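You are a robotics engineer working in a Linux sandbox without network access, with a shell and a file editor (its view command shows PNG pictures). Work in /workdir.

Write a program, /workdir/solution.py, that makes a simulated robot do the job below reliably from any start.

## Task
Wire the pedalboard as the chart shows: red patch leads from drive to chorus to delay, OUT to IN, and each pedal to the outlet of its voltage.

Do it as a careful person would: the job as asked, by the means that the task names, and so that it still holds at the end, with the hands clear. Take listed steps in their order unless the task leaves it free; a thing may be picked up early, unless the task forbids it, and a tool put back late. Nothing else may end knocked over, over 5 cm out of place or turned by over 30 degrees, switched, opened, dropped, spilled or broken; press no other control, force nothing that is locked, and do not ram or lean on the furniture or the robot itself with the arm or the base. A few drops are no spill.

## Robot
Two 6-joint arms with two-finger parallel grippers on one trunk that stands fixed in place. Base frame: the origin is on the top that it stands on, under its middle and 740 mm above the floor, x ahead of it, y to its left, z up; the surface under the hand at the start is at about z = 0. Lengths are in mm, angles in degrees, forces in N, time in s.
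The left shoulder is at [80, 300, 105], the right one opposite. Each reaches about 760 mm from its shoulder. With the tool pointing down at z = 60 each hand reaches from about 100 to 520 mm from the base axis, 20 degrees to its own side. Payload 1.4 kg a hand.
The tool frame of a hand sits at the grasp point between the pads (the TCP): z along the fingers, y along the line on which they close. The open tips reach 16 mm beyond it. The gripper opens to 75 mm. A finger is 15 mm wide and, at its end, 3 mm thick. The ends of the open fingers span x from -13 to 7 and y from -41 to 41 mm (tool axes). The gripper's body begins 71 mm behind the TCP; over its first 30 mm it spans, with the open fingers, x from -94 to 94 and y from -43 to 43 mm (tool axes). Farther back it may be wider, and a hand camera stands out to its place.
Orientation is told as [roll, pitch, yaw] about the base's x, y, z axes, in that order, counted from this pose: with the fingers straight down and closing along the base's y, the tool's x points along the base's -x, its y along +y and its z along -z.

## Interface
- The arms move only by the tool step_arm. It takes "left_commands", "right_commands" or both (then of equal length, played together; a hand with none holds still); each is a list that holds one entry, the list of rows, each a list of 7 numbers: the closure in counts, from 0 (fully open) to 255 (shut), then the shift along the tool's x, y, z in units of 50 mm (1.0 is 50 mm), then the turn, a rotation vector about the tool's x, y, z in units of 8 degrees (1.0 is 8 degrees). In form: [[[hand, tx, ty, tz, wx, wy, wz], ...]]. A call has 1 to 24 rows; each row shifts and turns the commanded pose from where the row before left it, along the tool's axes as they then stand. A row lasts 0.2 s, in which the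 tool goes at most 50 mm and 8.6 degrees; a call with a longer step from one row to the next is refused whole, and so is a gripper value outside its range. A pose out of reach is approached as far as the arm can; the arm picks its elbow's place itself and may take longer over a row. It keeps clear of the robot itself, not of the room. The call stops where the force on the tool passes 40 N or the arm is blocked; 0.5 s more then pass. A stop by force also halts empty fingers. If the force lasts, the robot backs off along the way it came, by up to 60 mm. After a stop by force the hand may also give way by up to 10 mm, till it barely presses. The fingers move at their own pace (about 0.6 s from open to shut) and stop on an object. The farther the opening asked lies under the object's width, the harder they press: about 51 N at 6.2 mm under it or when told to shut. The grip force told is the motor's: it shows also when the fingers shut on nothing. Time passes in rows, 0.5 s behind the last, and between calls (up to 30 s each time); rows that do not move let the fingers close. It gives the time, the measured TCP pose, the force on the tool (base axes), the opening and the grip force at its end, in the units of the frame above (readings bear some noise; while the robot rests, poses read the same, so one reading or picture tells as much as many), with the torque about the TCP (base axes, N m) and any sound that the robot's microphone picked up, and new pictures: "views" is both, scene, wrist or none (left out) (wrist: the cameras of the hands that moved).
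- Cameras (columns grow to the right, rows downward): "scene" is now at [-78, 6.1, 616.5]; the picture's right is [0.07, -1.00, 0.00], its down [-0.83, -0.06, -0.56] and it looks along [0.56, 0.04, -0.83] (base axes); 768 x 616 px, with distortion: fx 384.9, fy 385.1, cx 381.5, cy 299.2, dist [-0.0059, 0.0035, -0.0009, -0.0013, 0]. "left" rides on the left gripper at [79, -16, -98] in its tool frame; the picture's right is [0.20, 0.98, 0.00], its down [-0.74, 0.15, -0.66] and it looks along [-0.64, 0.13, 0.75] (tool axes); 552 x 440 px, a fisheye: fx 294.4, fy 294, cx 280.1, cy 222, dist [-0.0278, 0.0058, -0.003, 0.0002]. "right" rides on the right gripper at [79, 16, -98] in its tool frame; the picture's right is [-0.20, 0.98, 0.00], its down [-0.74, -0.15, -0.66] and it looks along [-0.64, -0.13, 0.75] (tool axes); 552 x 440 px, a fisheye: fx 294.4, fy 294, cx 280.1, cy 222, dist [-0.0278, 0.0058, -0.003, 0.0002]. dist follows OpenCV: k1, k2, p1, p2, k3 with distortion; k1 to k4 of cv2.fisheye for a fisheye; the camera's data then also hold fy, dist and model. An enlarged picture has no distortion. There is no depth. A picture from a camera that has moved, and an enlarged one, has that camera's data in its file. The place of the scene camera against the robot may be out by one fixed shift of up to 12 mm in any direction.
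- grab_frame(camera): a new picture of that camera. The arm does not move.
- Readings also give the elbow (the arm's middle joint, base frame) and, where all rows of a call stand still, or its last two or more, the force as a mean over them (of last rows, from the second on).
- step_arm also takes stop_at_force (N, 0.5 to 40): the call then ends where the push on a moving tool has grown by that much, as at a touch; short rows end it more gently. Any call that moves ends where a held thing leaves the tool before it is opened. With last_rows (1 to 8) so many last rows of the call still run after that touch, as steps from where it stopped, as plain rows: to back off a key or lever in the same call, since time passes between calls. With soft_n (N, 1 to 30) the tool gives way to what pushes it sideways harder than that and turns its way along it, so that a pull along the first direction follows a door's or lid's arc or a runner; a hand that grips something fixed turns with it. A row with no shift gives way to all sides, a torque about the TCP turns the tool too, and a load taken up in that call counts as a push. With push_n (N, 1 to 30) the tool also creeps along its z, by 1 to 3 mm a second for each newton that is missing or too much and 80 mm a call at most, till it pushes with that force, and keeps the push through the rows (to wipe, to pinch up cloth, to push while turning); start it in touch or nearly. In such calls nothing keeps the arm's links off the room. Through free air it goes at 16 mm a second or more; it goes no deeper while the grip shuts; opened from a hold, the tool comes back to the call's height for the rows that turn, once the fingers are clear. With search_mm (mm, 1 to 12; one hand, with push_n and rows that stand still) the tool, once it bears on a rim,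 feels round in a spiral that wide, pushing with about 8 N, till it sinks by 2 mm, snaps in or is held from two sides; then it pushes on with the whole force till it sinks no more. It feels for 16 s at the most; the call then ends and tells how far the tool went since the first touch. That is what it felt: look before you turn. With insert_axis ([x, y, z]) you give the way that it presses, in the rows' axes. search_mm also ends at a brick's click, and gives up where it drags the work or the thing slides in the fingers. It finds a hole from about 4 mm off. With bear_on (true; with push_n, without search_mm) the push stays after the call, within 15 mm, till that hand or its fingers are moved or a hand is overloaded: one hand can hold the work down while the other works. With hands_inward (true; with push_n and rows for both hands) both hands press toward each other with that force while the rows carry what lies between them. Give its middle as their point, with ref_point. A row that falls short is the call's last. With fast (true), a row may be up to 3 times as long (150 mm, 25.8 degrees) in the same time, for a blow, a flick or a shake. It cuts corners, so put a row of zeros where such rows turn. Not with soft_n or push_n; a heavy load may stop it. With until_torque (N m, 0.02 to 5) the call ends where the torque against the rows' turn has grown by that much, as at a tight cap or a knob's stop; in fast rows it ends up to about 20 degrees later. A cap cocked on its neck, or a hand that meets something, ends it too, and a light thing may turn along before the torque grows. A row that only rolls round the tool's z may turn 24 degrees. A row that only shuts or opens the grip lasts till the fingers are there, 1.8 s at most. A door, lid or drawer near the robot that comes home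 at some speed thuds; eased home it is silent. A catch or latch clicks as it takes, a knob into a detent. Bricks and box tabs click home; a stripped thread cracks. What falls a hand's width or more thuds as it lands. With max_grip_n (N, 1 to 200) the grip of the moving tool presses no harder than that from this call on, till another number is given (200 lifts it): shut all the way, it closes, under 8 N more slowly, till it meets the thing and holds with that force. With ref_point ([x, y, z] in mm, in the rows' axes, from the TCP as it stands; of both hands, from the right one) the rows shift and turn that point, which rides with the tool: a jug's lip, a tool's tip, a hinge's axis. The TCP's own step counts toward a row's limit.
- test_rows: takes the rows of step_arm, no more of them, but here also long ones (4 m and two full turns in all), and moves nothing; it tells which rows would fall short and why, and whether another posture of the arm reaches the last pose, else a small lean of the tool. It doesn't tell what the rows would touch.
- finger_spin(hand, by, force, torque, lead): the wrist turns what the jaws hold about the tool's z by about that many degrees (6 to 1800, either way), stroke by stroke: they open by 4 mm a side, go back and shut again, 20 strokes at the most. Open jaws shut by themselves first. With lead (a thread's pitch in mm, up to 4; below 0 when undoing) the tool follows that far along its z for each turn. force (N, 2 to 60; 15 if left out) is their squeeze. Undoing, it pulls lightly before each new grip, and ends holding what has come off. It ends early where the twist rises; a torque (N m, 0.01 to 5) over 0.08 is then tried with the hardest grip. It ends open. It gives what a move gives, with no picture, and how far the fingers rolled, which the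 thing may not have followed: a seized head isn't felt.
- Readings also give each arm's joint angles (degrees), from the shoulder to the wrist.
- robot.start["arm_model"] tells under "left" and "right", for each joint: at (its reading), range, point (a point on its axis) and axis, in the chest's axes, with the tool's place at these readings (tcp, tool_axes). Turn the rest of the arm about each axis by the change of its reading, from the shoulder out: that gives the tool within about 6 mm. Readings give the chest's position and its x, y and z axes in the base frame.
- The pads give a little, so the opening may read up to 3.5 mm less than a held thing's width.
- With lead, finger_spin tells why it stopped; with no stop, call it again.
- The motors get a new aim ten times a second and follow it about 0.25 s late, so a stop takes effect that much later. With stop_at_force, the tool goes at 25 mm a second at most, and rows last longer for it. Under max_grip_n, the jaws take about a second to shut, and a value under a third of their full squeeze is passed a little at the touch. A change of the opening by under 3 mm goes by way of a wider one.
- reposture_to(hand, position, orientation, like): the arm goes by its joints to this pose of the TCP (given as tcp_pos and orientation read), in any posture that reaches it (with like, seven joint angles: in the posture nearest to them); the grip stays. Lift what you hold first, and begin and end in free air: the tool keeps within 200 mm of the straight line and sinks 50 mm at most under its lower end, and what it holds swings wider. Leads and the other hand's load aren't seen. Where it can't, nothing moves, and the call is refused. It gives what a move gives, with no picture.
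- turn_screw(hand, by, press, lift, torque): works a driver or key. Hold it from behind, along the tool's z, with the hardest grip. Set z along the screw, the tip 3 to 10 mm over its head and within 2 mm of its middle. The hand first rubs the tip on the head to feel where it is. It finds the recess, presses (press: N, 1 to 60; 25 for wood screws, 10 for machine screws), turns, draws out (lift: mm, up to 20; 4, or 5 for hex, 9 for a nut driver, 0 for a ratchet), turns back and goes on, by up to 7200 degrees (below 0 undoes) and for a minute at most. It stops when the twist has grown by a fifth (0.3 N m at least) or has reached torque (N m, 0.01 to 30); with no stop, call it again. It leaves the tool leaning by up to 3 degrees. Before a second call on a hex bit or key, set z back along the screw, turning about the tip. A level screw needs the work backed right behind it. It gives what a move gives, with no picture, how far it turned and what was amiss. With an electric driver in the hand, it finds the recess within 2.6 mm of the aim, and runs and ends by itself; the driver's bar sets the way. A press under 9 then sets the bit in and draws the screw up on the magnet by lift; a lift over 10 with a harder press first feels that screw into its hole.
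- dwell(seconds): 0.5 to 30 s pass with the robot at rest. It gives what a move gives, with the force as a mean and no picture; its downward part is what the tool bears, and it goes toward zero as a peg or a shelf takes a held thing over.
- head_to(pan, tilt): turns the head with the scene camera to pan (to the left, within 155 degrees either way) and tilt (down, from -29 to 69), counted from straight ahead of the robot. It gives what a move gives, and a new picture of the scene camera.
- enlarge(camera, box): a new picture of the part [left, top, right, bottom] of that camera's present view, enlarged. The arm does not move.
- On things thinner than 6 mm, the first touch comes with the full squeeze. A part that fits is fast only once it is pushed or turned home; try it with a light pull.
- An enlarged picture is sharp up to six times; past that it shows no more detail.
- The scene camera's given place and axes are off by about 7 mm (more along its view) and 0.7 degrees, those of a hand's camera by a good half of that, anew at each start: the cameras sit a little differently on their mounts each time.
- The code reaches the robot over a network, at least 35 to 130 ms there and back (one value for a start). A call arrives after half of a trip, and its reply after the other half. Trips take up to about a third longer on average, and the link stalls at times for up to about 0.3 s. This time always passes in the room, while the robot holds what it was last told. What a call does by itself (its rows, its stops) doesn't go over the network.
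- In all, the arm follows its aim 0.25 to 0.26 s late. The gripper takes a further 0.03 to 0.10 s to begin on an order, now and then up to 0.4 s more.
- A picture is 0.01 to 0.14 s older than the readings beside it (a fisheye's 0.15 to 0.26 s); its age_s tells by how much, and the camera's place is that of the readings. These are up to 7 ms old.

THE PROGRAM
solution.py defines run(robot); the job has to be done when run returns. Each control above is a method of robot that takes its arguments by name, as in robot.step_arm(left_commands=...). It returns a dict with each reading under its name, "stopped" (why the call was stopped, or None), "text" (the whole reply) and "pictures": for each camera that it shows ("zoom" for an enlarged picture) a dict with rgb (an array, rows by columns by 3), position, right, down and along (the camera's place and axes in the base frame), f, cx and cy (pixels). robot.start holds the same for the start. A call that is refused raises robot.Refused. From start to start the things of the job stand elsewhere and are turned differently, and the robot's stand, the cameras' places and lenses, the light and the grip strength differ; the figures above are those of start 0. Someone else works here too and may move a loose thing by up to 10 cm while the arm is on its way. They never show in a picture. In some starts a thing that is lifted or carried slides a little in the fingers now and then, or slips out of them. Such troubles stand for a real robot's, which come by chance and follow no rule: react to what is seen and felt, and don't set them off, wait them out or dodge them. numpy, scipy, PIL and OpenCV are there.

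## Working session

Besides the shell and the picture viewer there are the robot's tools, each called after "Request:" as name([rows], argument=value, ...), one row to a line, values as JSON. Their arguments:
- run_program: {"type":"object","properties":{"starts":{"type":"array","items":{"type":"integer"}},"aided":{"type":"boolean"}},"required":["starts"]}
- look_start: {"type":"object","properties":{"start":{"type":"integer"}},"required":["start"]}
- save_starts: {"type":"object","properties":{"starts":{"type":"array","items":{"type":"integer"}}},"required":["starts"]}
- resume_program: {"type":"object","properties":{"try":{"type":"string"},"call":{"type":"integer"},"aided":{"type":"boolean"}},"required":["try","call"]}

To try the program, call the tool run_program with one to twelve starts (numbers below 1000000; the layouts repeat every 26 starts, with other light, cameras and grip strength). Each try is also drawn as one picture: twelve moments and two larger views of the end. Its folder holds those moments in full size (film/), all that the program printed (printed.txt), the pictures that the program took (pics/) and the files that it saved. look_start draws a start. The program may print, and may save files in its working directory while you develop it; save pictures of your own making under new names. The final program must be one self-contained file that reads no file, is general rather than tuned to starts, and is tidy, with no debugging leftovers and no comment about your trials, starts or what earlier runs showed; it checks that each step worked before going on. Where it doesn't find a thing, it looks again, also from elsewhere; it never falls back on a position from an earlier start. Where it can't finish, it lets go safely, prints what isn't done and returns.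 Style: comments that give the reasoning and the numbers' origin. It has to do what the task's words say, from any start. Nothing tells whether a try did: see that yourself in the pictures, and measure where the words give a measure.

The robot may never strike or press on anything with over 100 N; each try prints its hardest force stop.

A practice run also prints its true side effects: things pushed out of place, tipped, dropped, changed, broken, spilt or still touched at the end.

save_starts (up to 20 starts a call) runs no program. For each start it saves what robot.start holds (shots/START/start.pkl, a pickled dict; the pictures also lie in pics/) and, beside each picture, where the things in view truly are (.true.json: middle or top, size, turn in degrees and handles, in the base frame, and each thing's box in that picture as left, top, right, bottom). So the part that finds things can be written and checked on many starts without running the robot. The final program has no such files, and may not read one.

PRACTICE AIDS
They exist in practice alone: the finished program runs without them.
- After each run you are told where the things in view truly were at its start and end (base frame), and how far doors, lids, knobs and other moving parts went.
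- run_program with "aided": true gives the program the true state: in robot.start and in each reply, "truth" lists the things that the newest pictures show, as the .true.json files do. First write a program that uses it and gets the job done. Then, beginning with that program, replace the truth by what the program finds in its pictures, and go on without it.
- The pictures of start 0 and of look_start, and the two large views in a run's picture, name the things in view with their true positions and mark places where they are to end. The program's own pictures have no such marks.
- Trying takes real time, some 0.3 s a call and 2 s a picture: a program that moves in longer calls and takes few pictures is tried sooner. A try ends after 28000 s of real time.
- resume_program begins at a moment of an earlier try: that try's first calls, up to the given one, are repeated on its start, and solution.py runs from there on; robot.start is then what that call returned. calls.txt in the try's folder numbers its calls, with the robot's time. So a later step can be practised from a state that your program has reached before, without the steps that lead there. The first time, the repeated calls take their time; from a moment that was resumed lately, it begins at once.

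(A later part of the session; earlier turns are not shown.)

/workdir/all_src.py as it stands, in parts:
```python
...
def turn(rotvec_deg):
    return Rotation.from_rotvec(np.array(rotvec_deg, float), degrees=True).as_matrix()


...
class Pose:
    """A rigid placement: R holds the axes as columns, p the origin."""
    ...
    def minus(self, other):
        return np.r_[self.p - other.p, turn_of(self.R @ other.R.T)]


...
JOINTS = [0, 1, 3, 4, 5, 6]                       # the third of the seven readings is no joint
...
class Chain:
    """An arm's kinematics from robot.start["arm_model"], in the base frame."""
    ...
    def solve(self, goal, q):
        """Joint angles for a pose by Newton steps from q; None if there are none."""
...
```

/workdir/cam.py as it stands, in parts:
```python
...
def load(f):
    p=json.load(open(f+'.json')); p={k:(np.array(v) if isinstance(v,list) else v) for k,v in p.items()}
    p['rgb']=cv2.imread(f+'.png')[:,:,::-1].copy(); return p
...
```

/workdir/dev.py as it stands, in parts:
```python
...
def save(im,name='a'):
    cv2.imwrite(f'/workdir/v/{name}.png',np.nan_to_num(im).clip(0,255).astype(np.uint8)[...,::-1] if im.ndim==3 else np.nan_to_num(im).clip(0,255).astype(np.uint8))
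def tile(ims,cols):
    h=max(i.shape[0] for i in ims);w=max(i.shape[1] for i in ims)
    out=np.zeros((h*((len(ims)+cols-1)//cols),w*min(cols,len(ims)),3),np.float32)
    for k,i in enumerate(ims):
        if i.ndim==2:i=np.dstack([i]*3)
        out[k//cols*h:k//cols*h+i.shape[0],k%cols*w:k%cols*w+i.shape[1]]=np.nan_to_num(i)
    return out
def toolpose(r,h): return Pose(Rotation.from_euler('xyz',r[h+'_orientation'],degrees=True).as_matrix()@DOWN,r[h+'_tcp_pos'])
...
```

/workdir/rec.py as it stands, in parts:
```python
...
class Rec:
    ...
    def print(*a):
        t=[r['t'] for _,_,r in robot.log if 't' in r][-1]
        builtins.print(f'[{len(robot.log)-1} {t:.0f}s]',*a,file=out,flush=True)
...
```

```bash
cd /workdir; cat runs/013_start34/out.txt | cut -c1-200; ls runs/013_start34
```

```text
[9 11s]    sight left 24 [-3.7  3.  -3.7 -1.4 -0.5  1.8]
[12 15s]    sight left 19 [-1.5  2.1 -1.  -0.  -0.3  0.1]
[15 20s]    sight left 13 [ 3.6 -1.5 -1.4  0.2 -0.3  0.3]
[18 24s]    sight left 11 [ 0.5  0.6 -1.2  0.3 -0.5 -0.1]
[18 24s]    tips [-2.9  3.7 -2.3] [ 78.6 -17.  -98.4]
[18 24s]    errors [-0.4  0.2 -0.  -1.1 -0.2  1.8 -5.1 10.8 -1.1] [np.float64(1.3), np.float64(0.4), np.float64(0.8), np.float64(1.1)]
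[22 30s]    sight right 12 [17.3  0.3 -7.8 -4.  -0.1  0.4]
[25 33s]    sight failed 4
[28 37s]    sight right 17 [ 1.5 -3.   0.2 -1.9  0.1 -0.1]
[31 40s]    sight right 7 [ 1.6  0.9 -7.3 -0.  -0.5  0.6]
[31 40s]    tips [ 6.8  0.3 -2.1] [ 78.2  16.3 -97. ]
[31 40s]    errors [ 0.2  0.   1.4  2.   2.1 -0.5 14.6 11.4 -1.2] [np.float64(1.4), np.float64(0.6), np.float64(3.2)]
[32 44s] look base [-346.6 -217.2] 0.5 [1.0, 0.99, 0.97, 0.96, 1.0, 1.0, 1.0, 1.0, 0.98, 0.94]
[32 44s] STEP 3 [-47.6  74.3] -83 ('drive', 2) left cost 1.3 pitch 20 reverse False direct
[34 49s]    fit 0.56 [-0.1 -2.3 -2.7] [0.  0.7 2.1]
[35 51s]    down [-3.5 -0.1  0.6  0.2  0.8  0.5] [-0.4  1.8  7.4]
[37 54s]    gap 12.3
[39 59s]    fit 0.56 [ 2.3  0.1 -1. ] [ 0.  -0.3 -0.3]
[40 59s]    sight left 11 [ 2.4  0.8  0.1 -1.3 -0.2 -0.7]
[40 59s]    tip [-17.2  -2.    4.8  -1.3  -0.2  -0.5] [1.  0.  2.2] 12.3
[42 62s]    sight left 10 [-1.9 -0.2  1.1 -1.  -0.3 -0.1]
[42 62s]    tip [-5.5  0.9  1.   0.  -0.1  0.4] [-4.8  0.7 -2.4] 12.3
[44 64s]    sight left 9 [-1.8 -0.8  1.6 -0.9 -0.   0.1]
[44 64s]    tip [ 9.4  0.3  0.4  0.2 -0.8  0. ] [-5.5  1.8 -2.7] 12.3
[45 67s]    pushed 6
[46 67s]    sight left 11 [-3.2 -0.6  1.9 -0.8  0.1  0.2]
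[46 67s]    tip [18.2  0.3  0.4 -0.2 -0.6  0. ] [-12.6   0.2  -2. ] 12.3
[47 69s]    pushed 12
[48 69s]    sight left 10 [-4.9 -0.2  1.3 -1.   0.1  0.2]
[48 69s]    tip [29.7  0.3  0.8 -0.4 -1.6 -0.2] [-15.8   0.1  -3.6] 12.3
[50 71s]    sight left 11 [-2.8  0.3  0.8 -0.9 -0.6 -0.1]
[50 71s]    tip [29.9  0.2  0.5  0.3 -0.2 -0.1] [-6.4  0.7 -2.6] 12.3
[57 76s] look base [-346.6 -217.3] 0.5 [1.01, 0.98, 1.01, None, 1.0, 1.0, 1.0, 1.0, 0.98, 0.94]
[57 76s] STEP 2 [-105.6   22.2] -66 ('chorus', 0) left cost 1.4 pitch 20 reverse False direct
[59 85s]    fit 0.55 [ 0.6 -1.3 -1.8] [ 0.  -0.   3.3]
[60 87s]    down [-3.3  1.7  0.2  0.5  0.7  0.1] [0.4 2.9 9.9]
[62 90s]    gap 12.3
[64 94s]    fit 0.55 [ 2.7  0.  -1.3] [ 0.  -1.8 -0.7]
[65 94s]    sight left 13 [-1.6 -0.9  1.1 -0.6 -0.2 -0.3]
[65 94s]    tip [-19.9  -2.8   7.   -0.6  -1.7  -0.7] [-0.2 -0.3  2.6] 12.3
[67 97s]    sight left 13 [-1.1 -0.7  1.2 -0.6 -0.1 -0.2]
[67 97s]    tip [-2.6  0.7  0.5 -0.1 -0.3 -0.1] [-4.5  0.1 -2.4] 12.3
[69 99s]    sight left 13 [-1.   0.2  1.6 -0.6  0.1  0. ]
[69 99s]    tip [10.1 -0.4  0.9 -0.  -1.2  0.1] [-6.   0.4 -2.3] 12.3
[70 101s]    pushed 6
[71 101s]    sight left 14 [-2.3  0.7  1.8 -0.6  0.2 -0. ]
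[71 101s]    tip [18.6 -0.3  1.  -0.1 -0.6  0. ] [-12.5   0.9  -1.2] 12.3
[72 103s]    pushed 12
[73 103s]    sight left 14 [-3.5  0.2  2.6 -0.7  0.7  0.1]
[73 103s]    tip [19.  -0.3  0.6 -0.   0.9 -0. ] [-18.7   1.7  -0.6] 12.3
[74 105s]    pushed 15
[75 105s]    sight left 14 [-1.4  0.4  2.  -0.6  0.1  0. ]
[75 105s]    tip [19.1 -0.3  0.6  0.1  0.9 -0.1] [ 0.9  1.  -1.9] 12.3
[76 109s]    pushed 17
[77 109s]    sight left 14 [-1.5  0.1  1.9 -0.5  0.1 -0.1]
[77 109s]    tip [26.4 -0.3  0.7  0.1 -0.4 -0.2] [ 0.8 -0.8 -1.8] 12.3
[79 110s]    sight left 14 [-1.3  0.2  1.9 -0.5 -0.  -0.2]
[79 110s]    tip [26.4 -0.3  0.7 -0.1 -0.3 -0.2] [-5.3 -0.9 -1.4] 12.3
[86 115s] look base [-346.6 -217.6] 0.5 [0.99, 0.97, None, None, 1.0, 1.0, 1.0, 1.0, 0.98, 0.94]
[86 115s] STEP 0 [-150.2   49.8] -70 ('chorus', 2) left cost 2.0 pitch 20 reverse False direct
[88 124s]    fit 0.55 [ 0.5 -0.7 -1.2] [0.  0.2 3.8]
[89 126s]    down [-0.1  0.7  0.3  0.   0.3 -0. ] [-0.5  2.3  8.7]
[91 129s]    gap 12.5
[93 134s]    fit 0.63 [ 0.   0.1 -1.1] [-0.  -0.7 -0.4]
[94 134s]    sight left 15 [-0.4  0.1  1.1 -0.   0.1 -0.1]
[94 134s]    tip [-22.1   0.7   7.3  -0.1  -0.9  -0.3] [ 1.  -2.1  1.4] 12.5
[96 137s]    sight left 13 [-0.1  0.2  1.3 -0.   0.2 -0.1]
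[96 137s]    tip [-2.2  1.   1.5 -0.  -0.8  0.1] [-4.6  0.5 -1.8] 12.5
[98 138s]    sight left 13 [-0.3  0.3  1.6 -0.3  0.2 -0.3]
[98 138s]    tip [-2.6  1.8 -1.   0.1 -0.3  0.2] [-1.  -0.3  1.7] 12.5
[100 140s]    sight left 13 [ 0.1  1.1  1.5 -0.2  0.2  0.1]
[100 140s]    tip [-2.6  1.9 -1.1  0.1 -0.2  0.3] [-0.  1.  2.] 12.5
[102 142s]    sight left 14 [-0.7 -0.   1.4 -0.1  0.3 -0.1]
[102 142s]    tip [ 9.8 -0.1  0.7 -0.1 -1.3  0.1] [-7.1  0.2 -2.9] 12.5
[103 144s]    pushed 6
[104 144s]    sight left 14 [-1.8  0.3  2.1 -0.3  0.6 -0.3]
[104 144s]    tip [18.3 -0.1  0.7 -0.3 -0.2 -0. ] [-12.6  -0.5  -2.6] 12.5
[105 146s]    pushed 12
[106 146s]    sight left 14 [-2.9  0.3  2.9 -0.4  1.1 -0.4]
[106 146s]    tip [19.9 -0.1  0.5  0.   0.8 -0.2] [-20.7   0.4  -0.7] 12.5
[107 149s]    pushed 15
[108 149s]    sight left 15 [-0.7  0.3  2.3 -0.3  0.4 -0.2]
[108 149s]    tip [28.6 -0.1  0.8 -0.  -0.8  0. ] [ 0.9 -0.6 -1.1] 12.5
[110 150s]    sight left 14 [-0.7  0.6  1.7 -0.1  0.  -0.2]
[110 150s]    tip [28.5 -0.1  0.8  0.  -0.6 -0.2] [-6.9 -1.2 -3.8] 12.5
[117 155s] look base [-346.6 -217.5] 0.5 [None, 0.97, None, None, 1.0, 1.0, 1.0, 1.0, 0.97, 0.94]
[117 155s] STEP 1 [-117.2  -90.5] -70 ('delay', 0) left cost 0.0 pitch 20 reverse False direct
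[119 163s]    fit 0.56 [ 3.  -4.2 -0.1] [-0.  -0.5  4.2]
[120 166s]    down [-0.4  3.3 -0.2  0.8  0.1  0.2] [-0.   0.3  7.3]
[122 168s]    gap 12.2
[124 173s]    fit 0.6 [ 3.1  0.1 -1.2] [ 0.  -3.  -1.3]
[125 173s]    sight left 16 [ 0.   0.8  1.3  0.1  0.3 -0.2]
[125 173s]    tip [-18.    1.   10.4   0.5  -2.9  -1.4] [ 0.9 -1.6  1.9] 12.2
[127 176s]    sight left 15 [ 0.3  0.4  1.4  0.2  0.2 -0. ]
[127 176s]    tip [-1.5  0.6  2.1 -0.1 -0.6  0.5] [-4.7  0.9 -1.3] 12.2
[129 178s]    sight left 15 [ 0.5  0.4  1.5  0.2  0.2 -0. ]
[129 178s]    tip [-1.6  0.4  1.8 -0.1 -0.6  0.4] [-0.2 -0.3  2.5] 12.2
[131 179s]    sight left 15 [0.9 0.9 1.2 0.1 0.1 0.3]
[131 179s]    tip [-1.4  0.3  0.8 -0.  -0.6  0.2] [-0.4  1.1  1.6] 12.2
[133 182s]    sight left 15 [-0.3  0.4  1.1  0.1  0.3 -0.1]
[133 182s]    tip [ 9.3 -0.9  1.8 -0.3 -1.3  0.1] [-5.2  2.7 -3.2] 12.2
[134 184s]    pushed 6
[135 184s]    sight left 18 [-1.2  0.7  1.8  0.   0.6 -0.3]
[135 184s]    tip [17.4 -0.9  1.6 -0.4 -0.3 -0.4] [-13.4   0.8  -2.4] 12.2
[136 186s]    pushed 12
[137 186s]    sight left 18 [-2.6  0.5  2.4  0.   1.  -0.4]
[137 186s]    tip [18.3 -1.   1.3  0.1  0.8 -0.8] [-22.3   0.7  -0.9] 12.2
[138 188s]    pushed 15
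[139 188s]    sight left 18 [ 0.   0.6  1.8  0.   0.4 -0.1]
[139 188s]    tip [18.7 -0.9  1.1 -0.   0.9 -0.8] [ 0.1 -0.1 -2.6] 12.2
[140 191s]    pushed 17
[141 191s]    sight left 16 [-3.5  1.   2.2  0.1  1.1 -0.6]
[141 191s]    tip [29.6 -0.8  1.3 -0.  -1.1 -0.2] [-21.7   2.8  -3.7] 12.2
[143 194s]    sight left 16 [-0.2  0.4  1.8  0.   0.3 -0.2]
[143 194s]    tip [29.6 -0.8  1.  -0.  -0.2 -0.3] [-6.4  0.5 -2.2] 12.2
[150 199s] look base [-346.7 -217.5] 0.5 [None, None, None, None, 1.0, 1.0, 1.0, 1.0, 0.98, 0.94]
[150 199s] STEP 5 [-173.7  -95.9] 116 ('supply', 2) right cost 1.0 pitch 20 reverse False direct
[152 210s] SETBACK Setback('the right arm fell short')
[160 219s] look base [-346.7 -217.4] 0.5 [None, None, None, None, 1.0, 1.0, 1.0, 1.0, 0.98, 0.94]
[160 219s] STEP 4 [-207.3 -112.2] 122 ('supply', 2) right cost 1.1 pitch 20 reverse False direct
[163 230s]    fit 0.59 [ 4.2 -0.7 -0.8] [ 0.   0.7 -1. ]
[164 233s]    down [-5.7 -1.7  1.1 -0.5  0.5  0.5] [ 1.6 -0.3  8.9]
[166 236s]    gap 9.6
[169 243s]    fit 0.57 [-3.5  0.2  0.6] [0.  0.3 0.1]
[170 243s]    sight right 7 [ 0.6  0.7  1.1  0.4 -0.1  0.7]
[170 243s]    tip [-26.1   5.    2.7  -0.1   0.5   1.6] [-0.2 -0.2  1.4] 9.6
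[172 246s]    sight right 7 [-1.   1.2  1.3  0.2 -0.3  0.3]
[172 246s]    tip [-5.5  2.3 -4.7 -0.3  0.1  0.1] [-4.2 -5.  -0.4] 9.6
[174 248s]    sight right 8 [-0.8  0.9  1.4  0.3 -0.2  0.3]
[174 248s]    tip [-3.   1.9 -4.1 -0.2  0.2  0.2] [-4.9 -4.8 -1.8] 9.6
[176 250s]    sight right 8 [ 0.4  0.2  1.4  0.4 -0.2  0. ]
[176 250s]    tip [-2.9  2.5 -3.9 -0.1 -0.1  0.1] [-3.3 -5.3 -0.6] 9.6
[178 252s]    sight right 8 [-0.9  1.   1.2  0.6 -0.2  0.6]
[178 252s]    tip [ 1.8  0.9 -5.1 -0.8  0.6  0.8] [-6.7 -6.7 -0.4] 9.6
[180 254s]    sight failed 5
[180 254s] SETBACK Setback("the hand camera doesn't find the board")
[188 263s] look base [-346.7 -217.4] 0.5 [None, None, None, None, 0.92, 1.0, 1.0, 1.0, 0.98, None]
[188 263s] STEP 8 [ -74.2 -131.5] 77 ('supply', 2) right cost 2.3 pitch 20 reverse False direct
[190 271s]    fit 0.57 [ 1.1 -0.3 -1.8] [-0.   0.8 -1.1]
[191 273s]    down [-4.3 -0.6  0.  -1.   0.2  0.5] [0.9 1.7 9.1]
[193 276s]    gap 9.3
[195 280s]    fit 0.49 [-0.4  0.2  1. ] [-0.  -0.9  0.9]
[196 280s]    sight right 7 [ 0.2  0.   0.4  0.3 -0.2  0.7]
[196 280s]    tip [-18.8   3.3   6.1   0.3  -1.3   1.7] [-0.2  0.5  2.5] 9.3
[198 283s]    sight right 6 [ 0.1  0.2  0.5  0.3 -0.2  0.4]
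[198 283s]    tip [-2.9  1.4 -3.2  0.3 -0.3 -0.1] [-3.1 -5.2 -0.6] 9.3
[200 285s]    sight right 7 [-0.   0.5  0.4  0.4 -0.3  0.4]
[200 285s]    tip [-2.   2.3 -2.2  0.4 -0.3 -0.1] [-3.8 -2.9 -0.5] 9.3
[202 287s]    sight right 6 [ 0.2  0.4  0.3  0.4 -0.2  0.4]
[202 287s]    tip [-1.6  2.3 -2.3  0.4 -0.3  0. ] [-3.3 -3.7 -0.8] 9.3
[204 289s]    sight right 7 [-0.8  0.6  0.6  0.5 -0.2  0.5]
[204 289s]    tip [ 2.6  1.  -0.7 -0.1 -0.2  0.3] [-6.3 -3.5  0. ] 9.3
[205 290s]    pushed 3
[206 290s]    sight right 7 [-1.4  0.8  1.3  0.5 -0.   0.6]
[206 290s]    tip [ 4.7  1.  -0.7 -0.5  1.   0.6] [-8.2 -3.1  1.4] 9.3
[207 292s]    pushed 4
[208 292s]    sight right 7 [-1.9  1.2  1.7  0.6  0.1  0.7]
[208 292s]    tip [ 5.1  1.  -0.6 -0.6  1.   0.5] [-9.1 -4.5  0.8] 9.3
[209 293s]    pushed 6
[210 293s]    sight right 7 [-2.1  1.6  1.2  0.6  0.3  0.7]
[210 293s]    tip [ 6.2  1.  -0.7 -0.3  0.8  0.7] [-4.6  6.   5.2] 9.3
[211 295s]    pushed 8
[212 295s]    sight right 8 [-2.5  1.5  1.3  0.7  0.3  0.8]
[212 295s]    tip [10.1  0.9 -0.4  0.2  0.3  0.3] [-6.2  3.2  2.8] 9.3
[213 296s]    pushed 10
[214 296s]    sight right 8 [-2.9  1.6  2.6  0.8  0.7  1. ]
[214 296s]    tip [10.1  0.9 -0.5  0.2  0.6  0.3] [-15.1  -4.7  -1. ] 9.3
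[215 298s]    pushed 12
[216 298s]    sight right 8 [-3.8  1.6  2.2  0.8  0.8  1. ]
[216 298s]    tip [10.1  0.9 -0.5  0.2  0.5  0.1] [-11.7   0.9   1.3] 9.3
[217 300s]    pushed 14
[218 300s]    sight right 8 [-4.   2.1  3.2  0.8  1.   1.1]
[218 300s]    tip [10.   0.9 -0.5 -0.   0.9  0.1] [-18.9  -7.2  -0.3] 9.3
[220 302s]    sight right 8 [-0.2  0.3  0.6  0.4 -0.1  0.5]
[220 302s]    tip [10.   0.9 -0.4 -0.1 -0.2  0.1] [2.6 3.8 4.4] 9.3
[227 308s] look base [-346.8 -217.4] 0.5 [None, None, None, None, 0.96, 1.0, 1.0, 1.0, None, 0.94]
calls.txt
film
film.png
log.pkl
notes.pkl
out.txt
pics
printed.txt
solution.py
top_032.jpg
top_057.jpg
top_086.jpg
top_117.jpg
top_150.jpg
top_160.jpg
top_188.jpg
top_227.jpg
```

```bash
cd /workdir; cat > tl.py <<'E'
from dev import *
run=sys.argv[1]; log=loadlog(run)
for i in map(int,sys.argv[2:]):
    n,k,r=log[i]; h='left' if 'left_commands' in k else 'right'
    print(i,n,len(k.get(h+'_commands',[[]])[0]),[l for l in r['text'].split('\n') if not l.startswith(('right','chest','head','left'))], r.get(h+'_joint angles'), r.get(h+'_tcp_pos'),r.get(h+'_orientation'))
E
python tl.py 013 74 76 107 138 151 152 161 162 171 173
cat > tops.py <<'E'
from dev import *
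d=glob.glob(f'runs/{sys.argv[1]}*')[0]; fs=sorted(glob.glob(d+'/top_*.jpg'),key=lambda f:int(f.split('_')[-1][:-4]))
if len(sys.argv)>2: fs=[f for f in fs if str(int(f.split('_')[-1][:-4])) in sys.argv[2:]]
ims=[]
for f in fs:
    im=cv2.imread(f)[:,:,::-1][90:590,130:900].copy(); cv2.putText(im,f.split('_')[-1][:-4],(5,20),0,.7,(255,255,255),2); ims.append(im if len(fs)<=4 else cv2.resize(im,None,fx=.68,fy=.68,interpolation=cv2.INTER_AREA))
save(tile(ims,min(len(fs),2 if len(fs)<=4 else 3)))
E
python tops.py 013
```

```text
74 step_arm 4 ['t: 105.0', 'stops so far: 1', 'stopped in row 4 (left hand): the arm was blocked; the commanded pose is now the measured one'] [0.2, -5.8, 0.0, 126.5, 42.8, 91.2, -2.1] [320.6, 304.0, 51.2] [1.8, -16.4, -2.4]
76 step_arm 12 ['t: 108.8', 'stops so far: 2', 'stopped in row 12 (left hand): the arm was blocked (hand on something outside); the commanded pose is now the measured one'] [0.0, -5.3, 0.0, 126.5, 41.1, 91.0, -2.3] [327.7, 304.5, 50.4] [1.7, -17.7, -2.4]
107 step_arm 4 ['t: 148.6', 'heard: snap', 'stops so far: 3', 'stopped in row 4 (left hand): the arm was blocked (hand on something outside); the commanded pose is now the measured one'] [13.1, -5.3, 0.0, 126.7, 39.6, 95.2, 10.2] [327.8, 245.2, 49.9] [1.6, -19.6, -2.3]
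138 step_arm 4 ['t: 187.9', 'stops so far: 4', 'stopped in row 4 (left hand): the arm was blocked; the commanded pose is now the measured one'] [24.9, -0.4, 0.0, 121.1, 45.2, 97.4, 22.0] [314.9, 187.1, 51.9] [1.4, -15.8, -2.2]
151 step_arm 24 ['t: 208.0', 'stops so far: 4'] [69.7, 13.2, 0.0, 84.9, 61.7, 72.6, -40.2] [171.6, 67.1, 149.4] [-0.6, -26.4, 113.2]
152 step_arm 8 ['t: 210.3', 'stops so far: 4'] [73.5, 22.3, 0.0, 92.6, 47.4, 71.2, -46.7] [155.1, 101.8, 61.3] [-0.7, -25.6, 123.3]
161 step_arm 24 ['t: 228.2', 'stops so far: 4'] [75.7, 11.9, 0.0, 90.1, 57.8, 76.0, -33.9] [137.0, 67.7, 132.3] [-0.3, -24.4, 112.1]
162 step_arm 8 ['t: 230.4', 'stops so far: 4'] [78.7, 22.7, 0.0, 95.9, 43.7, 74.0, -41.4] [121.8, 103.2, 43.0] [-0.2, -23.6, 122.7]
171 step_arm 9 ['t: 246.5', 'stops so far: 4'] [52.4, 19.7, 0.0, 97.5, 47.7, 104.2, 52.1] [304.9, 6.0, 52.4] [3.7, -20.3, -2.3]
173 step_arm 4 ['t: 248.2', 'stops so far: 4'] [52.0, 19.8, 0.0, 97.2, 47.7, 104.1, 51.7] [307.4, 5.7, 53.1] [3.8, -20.3, -2.3]
```

View /workdir/v/a.png

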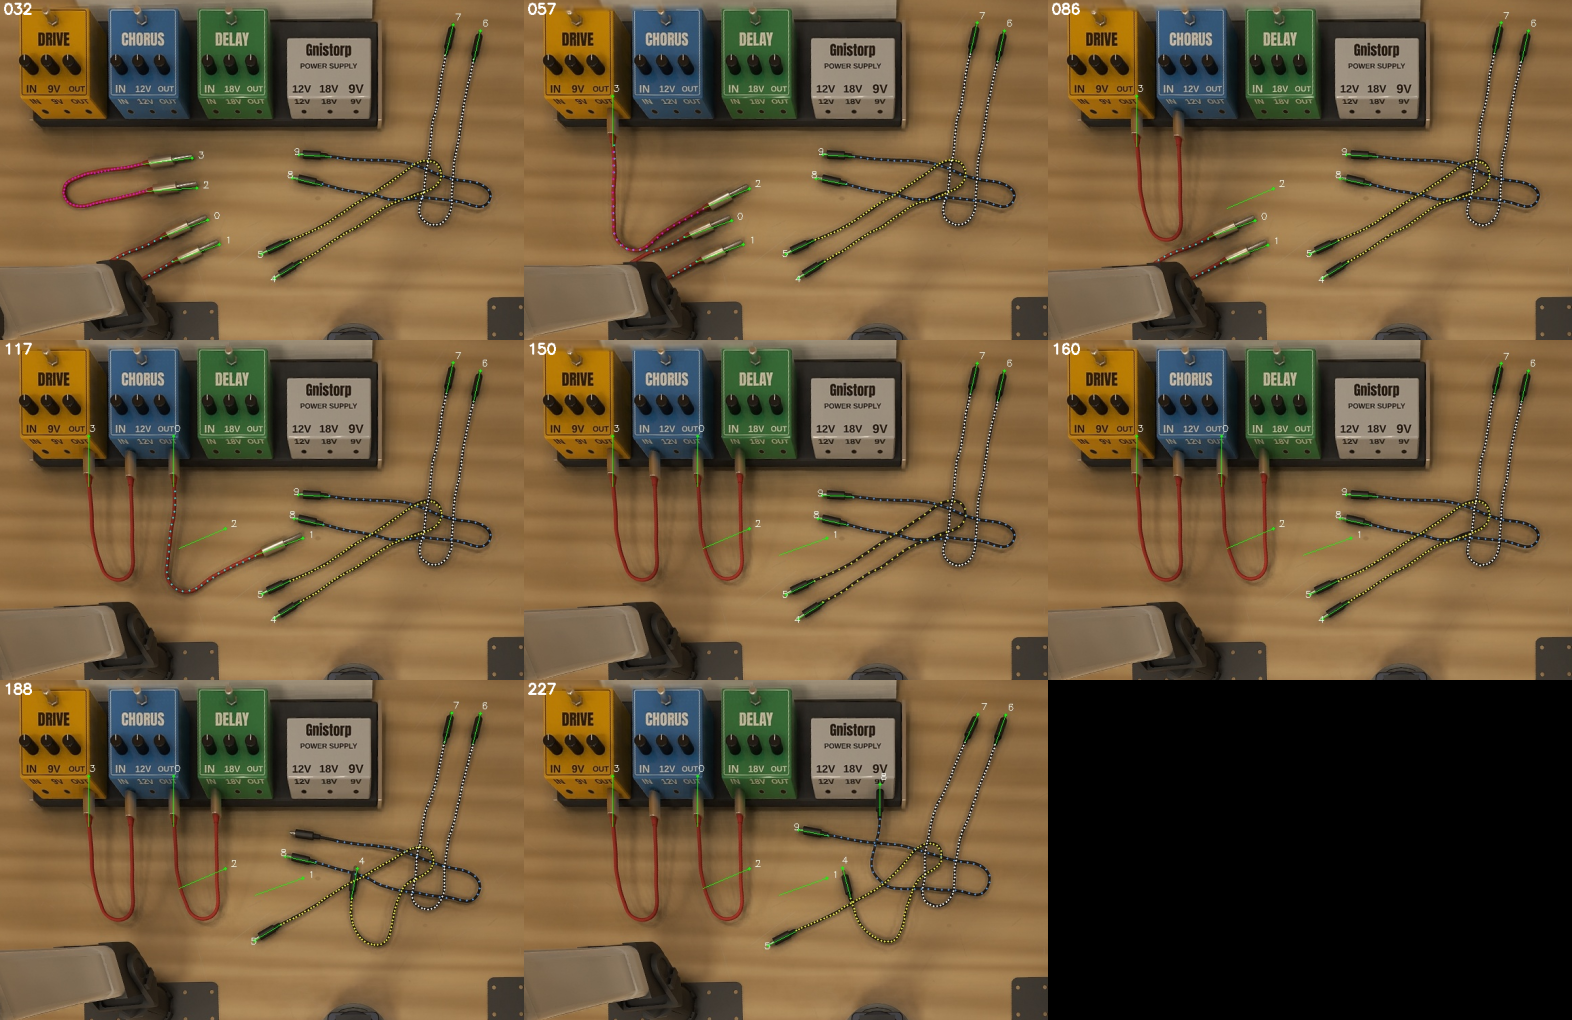

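```bash
cd /workdir; cat >> dev.py <<'E'
def commands(log,h):
    "commanded pose after each call"
    cmd=toolpose(log[0][2],h); out={}
    for i,(n,k,r) in enumerate(log):
        if n=='step_arm' and h+'_commands' in k:
            for row in k[h+'_commands'][0]: cmd=cmd@Pose(turn(np.array(row[4:])*8),np.array(row[1:4])*50)
            out[i]=cmd
            if r['stopped']: cmd=toolpose(r,h)
    return out
def notes(run): return pickle.load(open(glob.glob(f'/workdir/runs/{run}*')[0]+'/notes.pkl','rb'))
E
python - <<'E'
from dev import *
log=loadlog('013')
for h in ('right','left'):
    c=Chain(log[0][2],h)
    for i,cmd in commands(log,h).items():
        if h=='left' and i>45: break
        r=log[i][2]; q=np.array(r[h+'_joint angles'])[JOINTS]; q=c.solve(toolpose(r,h),q); qc=c.solve(cmd,q)
        rows=log[i][1][h+'_commands'][0]
        print(h,i,len(rows),'still',sum(not any(x[1:]) for x in rows),cmd.p.round(),'cmd-read',cmd.minus(toolpose(r,h))[:3].round(1),'dq',(qc-q).round(2),r[h+'_force'])
E
```

```text
right 2 7 still 0 [ 309. -330.  261.] cmd-read [ 3.3 -0.2 -2. ] dq [ 0.06  0.22  0.5  -0.9  -0.04 -0.17] [1.6, 0.9, 2.5]
right 20 13 still 3 [267.  27. 111.] cmd-read [ 1.9  1.1 -0.7] dq [ 0.05  0.62 -0.7   0.36  0.56  0.63] [-3.2, -5.5, -1.9]
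right 23 11 still 3 [220. -45. 114.] cmd-read [-1.  -0.3  0.3] dq [-0.11 -0.83  0.83 -0.75 -0.54 -0.45] [0.7, 4.4, 1.9]
right 26 17 still 3 [220. 119. 120.] cmd-read [-0.6 11.  -6.9] dq [  1.45   7.13 -10.57   7.96   1.75  10.68] [-2.3, -8.4, -4.2]
right 29 11 still 3 [123.  32.  89.] cmd-read [-12.7  23.1  -0.2] dq [ 3.64  1.89 -2.38 -0.42  1.36 10.7 ] [1.9, 5.8, 1.6]
right 32 12 still 0 [ 311. -342.  277.] cmd-read [-57.1  -4.7   7.5] dq [ -0.31 -11.97   7.11   2.62   5.97   4.06] [-2.5, 1.2, -4.0]
right 151 24 still 0 [169.  85. 138.] cmd-read [ -3.1  17.8 -11.2] dq [ 2.25  3.93 -2.66 -1.74  3.91  7.94] [-2.2, -4.8, -4.2]
right 152 8 still 3 [157. 117.  43.] cmd-read [  1.8  15.4 -18.5] dq [ 1.1   4.85 -2.94 -2.17  3.35  7.82] [1.8, 1.1, 2.2]
right 153 2 still 2 [157. 117.  43.] cmd-read [  1.8  15.4 -18.4] dq [ 1.13  4.8  -2.88 -2.23  3.4   7.77] [0.9, 0.4, 2.1]
right 154 3 still 0 [156. 119. 122.] cmd-read [-0.4 15.  -0.5] dq [ 1.4   3.16 -4.38 -0.25  3.66  8.92] [1.0, -0.2, -2.7]
right 155 24 still 0 [ 252. -294.  264.] cmd-read [-50.6   6.2   4.8] dq [ 8.   -9.74  3.44  5.17 10.93 12.21] [-2.5, 0.0, -3.3]
right 156 2 still 0 [ 258. -333.  276.] cmd-read [-55.1   0.8   7. ] dq [  3.32 -10.68   3.89   5.04   9.1    8.84] [-2.6, 0.6, -4.6]
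right 161 24 still 0 [135.  92. 120.] cmd-read [ -2.4  23.9 -12. ] dq [ 2.04  6.28 -5.53 -0.25  3.69  7.4 ] [-2.1, -5.3, -3.1]
right 162 8 still 3 [125. 121.  24.] cmd-read [  3.   17.8 -19. ] dq [ 0.64  6.01 -4.62 -0.97  2.89  7.16] [-0.8, -0.4, 2.5]
right 164 6 still 2 [127. 123.  -1.] cmd-read [  6.6  17.9 -28. ] dq [ 0.59  7.01 -4.18 -2.35  4.16  7.86] [1.6, -0.3, 8.9]
right 165 2 still 2 [127. 123.  -1.] cmd-read [  4.3  15.2 -27.9] dq [ 0.6   7.11 -4.48 -1.26  3.61  7.91] [2.1, 2.8, 9.6]
right 166 5 still 0 [127. 127. 117.] cmd-read [ 1.6 19.3 -0.5] dq [ 1.22  4.71 -6.65  1.04  4.08  8.32] [-0.1, 0.6, -3.0]
right 167 24 still 0 [252.  20. 109.] cmd-read [-7.7 -1.8 -1.7] dq [ 2.14 -0.01  0.27  2.47  4.8  11.07] [2.1, 6.3, 1.6]
right 168 9 still 3 [276.   5.  47.] cmd-read [ -6.7  -4.1 -14.1] dq [ 1.89  1.78  0.62  2.22  4.44 10.46] [-0.2, -0.2, 1.4]
right 171 9 still 3 [300.   5.  44.] cmd-read [-4.4 -0.8 -7.9] dq [1.53 1.08 0.2  1.64 3.67 8.72] [-4.2, -5.0, -0.4]
right 173 4 still 3 [302.   4.  45.] cmd-read [-5.1 -1.5 -8.5] dq [1.5  0.87 0.61 1.39 3.58 8.58] [-4.9, -4.8, -1.8]
right 175 4 still 3 [300.   7.  45.] cmd-read [-5.7 -0.3 -8.4] dq [2.05 1.1  0.29 1.76 4.54 9.58] [-3.3, -5.3, -0.6]
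right 177 6 still 3 [317.   1.  47.] cmd-read [ 4.9 -2.  -5.2] dq [0.97 0.51 0.66 0.01 5.2  8.59] [-6.8, -6.6, -0.4]
right 179 8 still 3 [298.  -0.  44.] cmd-read [-7.6 -2.9 -4.2] dq [ 1.55  0.71 -0.25  3.15  3.27  8.8 ] [-3.4, -2.2, -1.4]
right 181 9 still 2 [213.  10.   4.] cmd-read [ -6.8   4.8 -19.8] dq [ 2.71  4.78 -1.62  2.18  3.72 11.38] [0.4, -1.1, 7.3]
right 182 2 still 2 [213.  10.   4.] cmd-read [ -7.4   4.3 -18.9] dq [ 2.6   4.76 -1.85  2.65  3.37 11.26] [-0.6, -2.2, 5.1]
right 183 4 still 0 [210.  16. 123.] cmd-read [-11.    6.1   1.3] dq [ 3.44  3.17 -4.32  6.22  3.8  10.76] [1.5, 1.4, -2.4]
right 184 11 still 0 [ 255. -332.  276.] cmd-read [-52.8   5.8   9.7] dq [  4.1  -10.34   2.99   5.24   7.74   6.38] [-1.0, 1.3, -3.6]
right 189 18 still 3 [253.  77.  27.] cmd-read [ -0.6   1.5 -17.3] dq [ 1.04  2.31  0.4  -1.68  4.05  7.08] [-0.4, -0.1, 1.9]
right 191 6 still 2 [257.  75.   1.] cmd-read [  2.   -0.5 -23.9] dq [ 0.87  2.9   1.15 -3.06  5.04  8.18] [0.9, 1.7, 9.1]
right 192 2 still 2 [257.  75.   1.] cmd-read [  0.2  -0.9 -24.1] dq [ 0.88  2.93  1.1  -2.71  4.53  7.97] [1.1, 0.6, 8.1]
right 193 6 still 0 [257.  80. 119.] cmd-read [-2.4  2.4  3.2] dq [ 1.53 -0.   -0.7   0.19  5.    8.32] [0.2, -0.2, -2.9]
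right 194 16 still 3 [271.   3.  48.] cmd-read [ -9.8  -3.8 -15.2] dq [ 2.33  2.03  0.5   2.8   4.4  10.94] [-0.2, 0.5, 2.5]
right 197 9 still 3 [292.   6.  46.] cmd-read [-5.4  0.8 -7.8] dq [ 1.73  1.48 -0.41  2.18  3.42  8.77] [-3.1, -5.2, -0.6]
right 199 4 still 3 [289.   3.  46.] cmd-read [-9.1 -2.7 -8.7] dq [ 1.77  1.33 -0.13  3.05  3.22  8.87] [-3.8, -2.9, -0.5]
right 201 4 still 3 [289.   3.  47.] cmd-read [-9.1 -3.1 -8.3] dq [ 1.74  1.32 -0.22  3.22  3.22  8.77] [-3.3, -3.7, -0.8]
right 203 6 still 3 [308.   2.  50.] cmd-read [ 4.3 -2.  -6.5] dq [ 0.95  1.13 -0.01  0.87  4.9   8.64] [-6.3, -3.4, 0.0]
right 205 4 still 2 [322.   0.  52.] cmd-read [14.7 -3.  -5. ] dq [ 0.38  0.61  0.67 -1.33  6.53  8.37] [-8.2, -3.0, 1.4]
right 207 3 still 2 [336.   1.  55.] cmd-read [28.2 -1.9 -1.9] dq [-0.08  0.68  0.44 -3.4   8.76  8.06] [-9.1, -4.4, 0.8]
right 209 3 still 2 [342.  -5.  59.] cmd-read [33.  -7.2  1.9] dq [-0.28 -0.42  1.54 -4.36 10.73  8.46] [-4.5, 6.0, 5.2]
right 211 3 still 2 [350.  -9.  63.] cmd-read [ 36.4 -11.4   5.8] dq [-0.34 -0.68  1.27 -3.89 12.35  8.45] [-6.2, 3.3, 2.8]
right 213 3 still 2 [368.  -4.  68.] cmd-read [53.3 -5.4 11.6] dq [-0.89  0.51 -0.83 -5.36 14.2   9.32] [-15.1, -4.6, -1.0]
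right 215 3 still 2 [378.  -7.  75.] cmd-read [62.  -8.3 18.1] dq [-1.15 -1.12  1.15 -8.68 16.45  9.27] [-11.7, 1.0, 1.3]
right 217 3 still 2 [391.  -8.  80.] cmd-read [75.1 -8.4 23.4] dq [-1.8  -0.17 -0.66 -9.3  18.07  7.83] [-19.0, -7.0, -0.3]
right 219 8 still 2 [305.  -4.  47.] cmd-read [-5.7 -7.9 -9.5] dq [ 1.83 -0.3   2.56  0.75  5.65  9.88] [2.6, 3.8, 4.4]
right 221 2 still 2 [305.  -4.  47.] cmd-read [-8.9 -7.3 -8.3] dq [ 1.84 -0.32  2.23  1.52  4.68  9.86] [1.1, 2.3, 1.4]
right 222 3 still 0 [303.   3. 127.] cmd-read [-13.   -6.6   2.3] dq [ 2.42 -0.55 -0.04  4.7   4.8   9.96] [1.4, 0.2, -1.9]
right 223 9 still 0 [ 245. -327.  279.] cmd-read [-61.4   9.1   7.5] dq [  5.34 -11.18   3.13   6.87   8.29   7.01] [-0.4, 0.1, -3.0]
left 1 7 still 0 [311. 330. 271.] cmd-read [ 3.4 -0.2  4.2] dq [-0.19 -0.4  -0.07 -1.15 -0.66 -0.61] [-1.0, -1.4, -4.2]
left 7 9 still 3 [268. 198. 104.] cmd-read [ 0.8  0.4 -6. ] dq [ 0.03  0.46  0.99 -1.1   0.43  0.55] [0.6, 0.3, 3.1]
left 10 13 still 3 [238. 262. 111.] cmd-read [-5.8  0.7 -3.2] dq [-0.92 -0.43  0.8   0.87 -1.24 -1.39] [2.7, -2.2, 2.5]
left 13 21 still 3 [243. 102. 116.] cmd-read [ 1.4 -1.7  1.9] dq [ 0.39  0.49 -0.92  0.6   0.63  0.77] [-2.4, 3.4, -3.4]
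left 16 10 still 3 [148. 199.  84.] cmd-read [-3.6  3.1 -1.4] dq [-0.55 -0.4   0.73  0.34 -0.53 -0.77] [-0.6, -2.7, 0.0]
left 19 7 still 0 [316. 324. 264.] cmd-read [4.3 3.7 1.9] dq [ 0.01  0.36 -0.34 -0.79  0.92 -1.03] [-2.9, -1.0, -4.0]
left 33 20 still 3 [302. 282.  37.] cmd-read [-2.  -2.6 -4.3] dq [-0.08  0.15  0.96 -0.8  -0.98 -0.39] [-0.5, -1.4, 2.5]
left 35 6 still 2 [298. 282.   9.] cmd-read [ 0.3  0.5 -6.9] dq [ 0.08  0.78  0.98 -1.75  0.27 -0.13] [-0.4, 1.8, 7.4]
left 36 2 still 2 [298. 282.   9.] cmd-read [-2.7  0.5 -6.6] dq [ 0.03  0.7   0.98 -1.02  0.18 -0.11] [0.9, 1.4, 6.5]
left 37 5 still 0 [302. 282. 123.] cmd-read [-2.9  0.2  8.3] dq [ 0.11 -0.53 -1.44  2.14  0.2  -0.18] [0.9, 1.1, -3.1]
left 38 24 still 3 [276. 361.  53.] cmd-read [-1.  -0.8 -3.4] dq [-0.41  0.08  0.72 -0.6  -0.94 -0.87] [1.0, 0.0, 2.2]
left 41 8 still 3 [298. 364.  54.] cmd-read [6.3 2.1 3.1] dq [ 0.2   0.27 -0.76 -0.68  0.59  0.56] [-4.8, 0.7, -2.4]
left 43 7 still 3 [323. 365.  58.] cmd-read [16.   3.2  8.4] dq [ 0.22  0.07 -1.38 -2.14  0.25  0.5 ] [-5.5, 1.8, -2.7]
left 45 6 still 2 [366. 364.  71.] cmd-read [48.3  2.3 20.7] dq [ 0.64  0.29 -2.5  -8.39 -1.72  0.63] [-12.6, 0.3, -2.0]
```

```bash
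cd /workdir; python tl.py 013 20 23 26 29 32 ; python - <<'E'
from dev import *
log=loadlog('013')
print(log[26][2].keys()); print(log[26][2]['text'])
print(np.array(log[26][1]['right_commands'][0]))
import collections
c=collections.Counter(l for n,k,r in log[1:] for l in r['text'].split('\n') if not l.startswith(('right_','chest','head','left_','t:','left j','right j')))
for l,n in c.items(): print(n,l[:200])
E
```

```text
20 step_arm 13 ['t: 29.5'] [59.8, 20.2, 0.0, 82.9, 66.4, 107.3, 58.3] [265.4, 26.3, 111.5] [0.1, -20.1, -0.1]
23 step_arm 11 ['t: 32.9'] [57.6, -8.6, 0.0, 116.4, 45.4, 91.5, 7.9] [220.5, -44.4, 114.1] [2.5, -26.7, 48.7]
26 step_arm 17 ['t: 36.7'] [67.6, 36.6, 0.0, 54.7, 86.2, 102.2, 94.8] [220.2, 108.0, 126.7] [3.7, -11.9, -27.9]
29 step_arm 11 ['t: 40.1'] [67.3, 11.4, 0.0, 100.7, 64.5, 86.2, 60.2] [136.0, 8.9, 89.5] [4.9, 1.6, 7.3]
32 step_arm 12 ['t: 43.8'] [-11.1, -8.8, 0.0, 84.1, 67.9, 80.3, -7.2] [368.2, -337.2, 269.2] [4.2, -37.8, -2.1]
dict_keys(['stopped', 'text', 't', 'left_tcp_pos', 'left_orientation', 'left_force', 'left_torque', 'left_finger_gap', 'left_finger_force', 'left_joint angles', 'left_elbow', 'right_tcp_pos', 'right_orientation', 'right_force', 'right_torque', 'right_finger_gap', 'right_finger_force', 'right_joint angles', 'right_elbow', 'right hand out of reach, approached as far as the arm can', "right joints allow a turn about the tool's z of", 'chest position', 'chest axes', 'head pan, tilt', 'pictures'])
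t: 36.7
left_tcp_pos: [312.9, 321.8, 262.3]
left_orientation: [1.5, -34.4, 4.7]
left_force: [-2.3, -0.9, -3.7]
left_torque: [-0.05, 0.06, 0.01]
left_finger_gap: 39.9
left_finger_force: 0.1
left_joint angles: [-3.8, -18.1, 0.0, 91.0, 72.8, 92.0, 0.8]
left_elbow: [-2.1, 298.3, 357.0]
right_tcp_pos: [220.2, 108.0, 126.7]
right_orientation: [3.7, -11.9, -27.9]
right_force: [-2.3, -8.4, -4.2]
right_torque: [0.03, 0.01, 0.04]
right_finger_gap: 40.1
right_finger_force: 0.1
right_joint angles: [67.6, 36.6, 0.0, 54.7, 86.2, 102.2, 94.8]
right_elbow: [129.5, -135.8, 316.8]
right hand out of reach, approached as far as the arm can: row 13 (row 13: joint 4 at its end (1 is at the shoulder); short by 5.0 mm and 2.0 degrees)
right joints allow a turn about the tool's z of: [20.0, 0.0]
chest position: [-0.0, -0.1, 105.2]
chest axes: [[1.0, 0.0, 0.0], [0.0, 1.0, 0.0], [0.0, 0.0, 1.0]]
head pan, tilt: [0.0, 56.0]
[[119.    -0.2    0.17   0.11   0.25   0.36   0.82]
 [119.    -0.14   0.17   0.07   0.14   0.21   0.76]
 [119.    -0.13   0.18   0.06   0.17   0.19   0.76]
 [119.    -0.11   0.2    0.05   0.19   0.16   0.75]
 [119.    -0.09   0.21   0.04   0.21   0.14   0.75]
 [119.    -0.07   0.22   0.04   0.23   0.11   0.74]
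 [119.    -0.04   0.22   0.03   0.24   0.07   0.74]
 [119.    -0.02   0.23   0.02   0.25   0.04   0.73]
 [119.     0.     0.23   0.01   0.25   0.01   0.73]
 [119.     0.03   0.23   0.01   0.25  -0.03   0.73]
 [119.     0.05   0.22  -0.     0.24  -0.06   0.72]
 [119.     0.07   0.22  -0.01   0.23  -0.09   0.72]
 [119.     0.11   0.28  -0.13   0.22  -0.12   0.72]
 [119.     0.09   0.14   0.09   0.19  -0.15   0.71]
 [119.     0.     0.     0.     0.     0.     0.  ]
 [119.     0.     0.     0.     0.     0.     0.  ]
 [119.     0.     0.     0.     0.     0.     0.  ]]
24 2.99 times; it has an f, cx and cy of its own
4 3.60 times; it has an f, cx and cy of its own
67 taken
4 3.57 times; it has an f, cx and cy of its own
1 right hand out of reach, approached as far as the arm can: row 13 (row 13: joint 4 at its end (1 is at the shoulder); short by 5.0 mm and 2.0 degrees)
1 3.91 times; it has an f, cx and cy of its own
3 4.20 times; it has an f, cx and cy of its own
4 heard: snap
1 3.68 times; it has an f, cx and cy of its own
1 4.05 times; it has an f, cx and cy of its own
1 stops so far: 1
2 stopped in row 4 (left hand): the arm was blocked; the commanded pose is now the measured one
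16 stops so far: 2
1 stopped in row 12 (left hand): the arm was blocked (hand on something outside); the commanded pose is now the measured one
1 3.80 times; it has an f, cx and cy of its own
16 stops so far: 3
1 stopped in row 4 (left hand): the arm was blocked (hand on something outside); the commanded pose is now the measured one
1 3.85 times; it has an f, cx and cy of its own
48 stops so far: 4
1 4.48 times; it has an f, cx and cy of its own
1 4.78 times; it has an f, cx and cy of its own
1 4.67 times; it has an f, cx and cy of its own
1 4.81 times; it has an f, cx and cy of its own
```

```bash
cd /workdir; python - <<'E'
from dev import *
for run in ('013','011'):
    log=loadlog(run); c=Chain(log[0][2],'left')
    print(run,'snaps',[i for i,(n,k,r) in enumerate(log) if 'snap' in r.get('text','')])
    for i,cmd in commands(log,'left').items():
        r=log[i][2]; d=cmd.minus(toolpose(r,'left'))
        if np.linalg.norm(d[:3])>70: print(i,np.linalg.norm(d[:3]).round(),np.linalg.norm(d[3:]).round(1),r['left_force'],r['stopped'],'snap' in r['text'])
E
ls -l --time-style=full-iso runs/013_start34/pics/*.png | awk '{print $7,$9}' | sed -n '1,200p' | awk 'NR%12==1' ; head -5 runs/013_start34/calls.txt; ls -l --time-style=full-iso runs/013_start34/top*| awk '{print $7,$9}'; nproc; cat runs/013_start34/printed.txt
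```

```text
013 snaps [47, 107, 140, 211]
47 97.0 20.3 [-15.8, 0.2, -3.6] None True
72 105.0 22.3 [-18.7, 1.9, -0.6] None False
74 125.0 28.1 [0.9, 1.0, -1.9] stopped in row 4 (left hand): the arm was blocked; the commanded pose is now the measured one False
76 141.0 30.3 [0.8, -0.8, -1.8] stopped in row 12 (left hand): the arm was blocked (hand on something outside); the commanded pose is now the measured one False
105 103.0 21.7 [-20.7, 0.6, -0.7] None False
107 114.0 25.9 [0.9, -0.6, -1.1] stopped in row 4 (left hand): the arm was blocked (hand on something outside); the commanded pose is now the measured one True
136 99.0 21.1 [-22.3, 0.9, -0.9] None False
138 117.0 26.8 [0.1, -0.1, -2.6] stopped in row 4 (left hand): the arm was blocked; the commanded pose is now the measured one False
140 125.0 27.2 [-21.7, 3.0, -3.7] None True
011 snaps []
45 74.0 15.7 [-16.6, 3.2, -1.9] None False
46 80.0 17.2 [-17.7, 5.1, -2.4] None False
47 93.0 20.1 [-19.3, 3.8, -2.8] None False
48 101.0 22.1 [-18.8, 3.8, -3.0] None False
49 119.0 25.5 [-26.2, 6.9, -3.5] None False
50 134.0 28.8 [-29.7, 5.4, -2.8] None False
51 145.0 31.3 [-27.8, 3.3, -2.1] None False
52 153.0 33.4 [-26.3, 3.9, -3.8] None False
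53 164.0 35.7 [-1.0, 0.0, -1.2] stopped in row 4 (left hand): the arm was blocked (hand on something outside); the commanded pose is now the measured one False
59 77.0 16.6 [14.7, -5.9, 0.2] None False
60 85.0 18.8 [14.6, -3.6, -0.6] None False
00:00:00.000000000 runs/013_start34/pics/000_left.png
00:00:00.000000000 runs/013_start34/pics/017_left.png
00:00:00.000000000 runs/013_start34/pics/047_zoom.png
00:00:00.000000000 runs/013_start34/pics/076_zoom.png
00:00:00.000000000 runs/013_start34/pics/102_zoom.png
00:00:00.000000000 runs/013_start34/pics/134_scene.png
00:00:00.000000000 runs/013_start34/pics/160_left.png
00:00:00.000000000 runs/013_start34/pics/188_zoom.png
00:00:00.000000000 runs/013_start34/pics/218_zoom.png
00:00:00.000000000 runs/013_start34/pics/246_right.png
1 2.0 s step_arm
2 4.0 s step_arm
3 5.4 s head_to
4 5.7 s enlarge
5 5.9 s enlarge
19:48:05.220288489 runs/013_start34/top_032.jpg
19:49:31.867441113 runs/013_start34/top_057.jpg
19:51:04.305143940 runs/013_start34/top_086.jpg
19:52:40.809966206 runs/013_start34/top_117.jpg
19:54:25.612582166 runs/013_start34/top_150.jpg
19:54:52.478917213 runs/013_start34/top_160.jpg
19:56:43.252173994 runs/013_start34/top_188.jpg
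19:58:53.090577241 runs/013_start34/top_227.jpg
2
```

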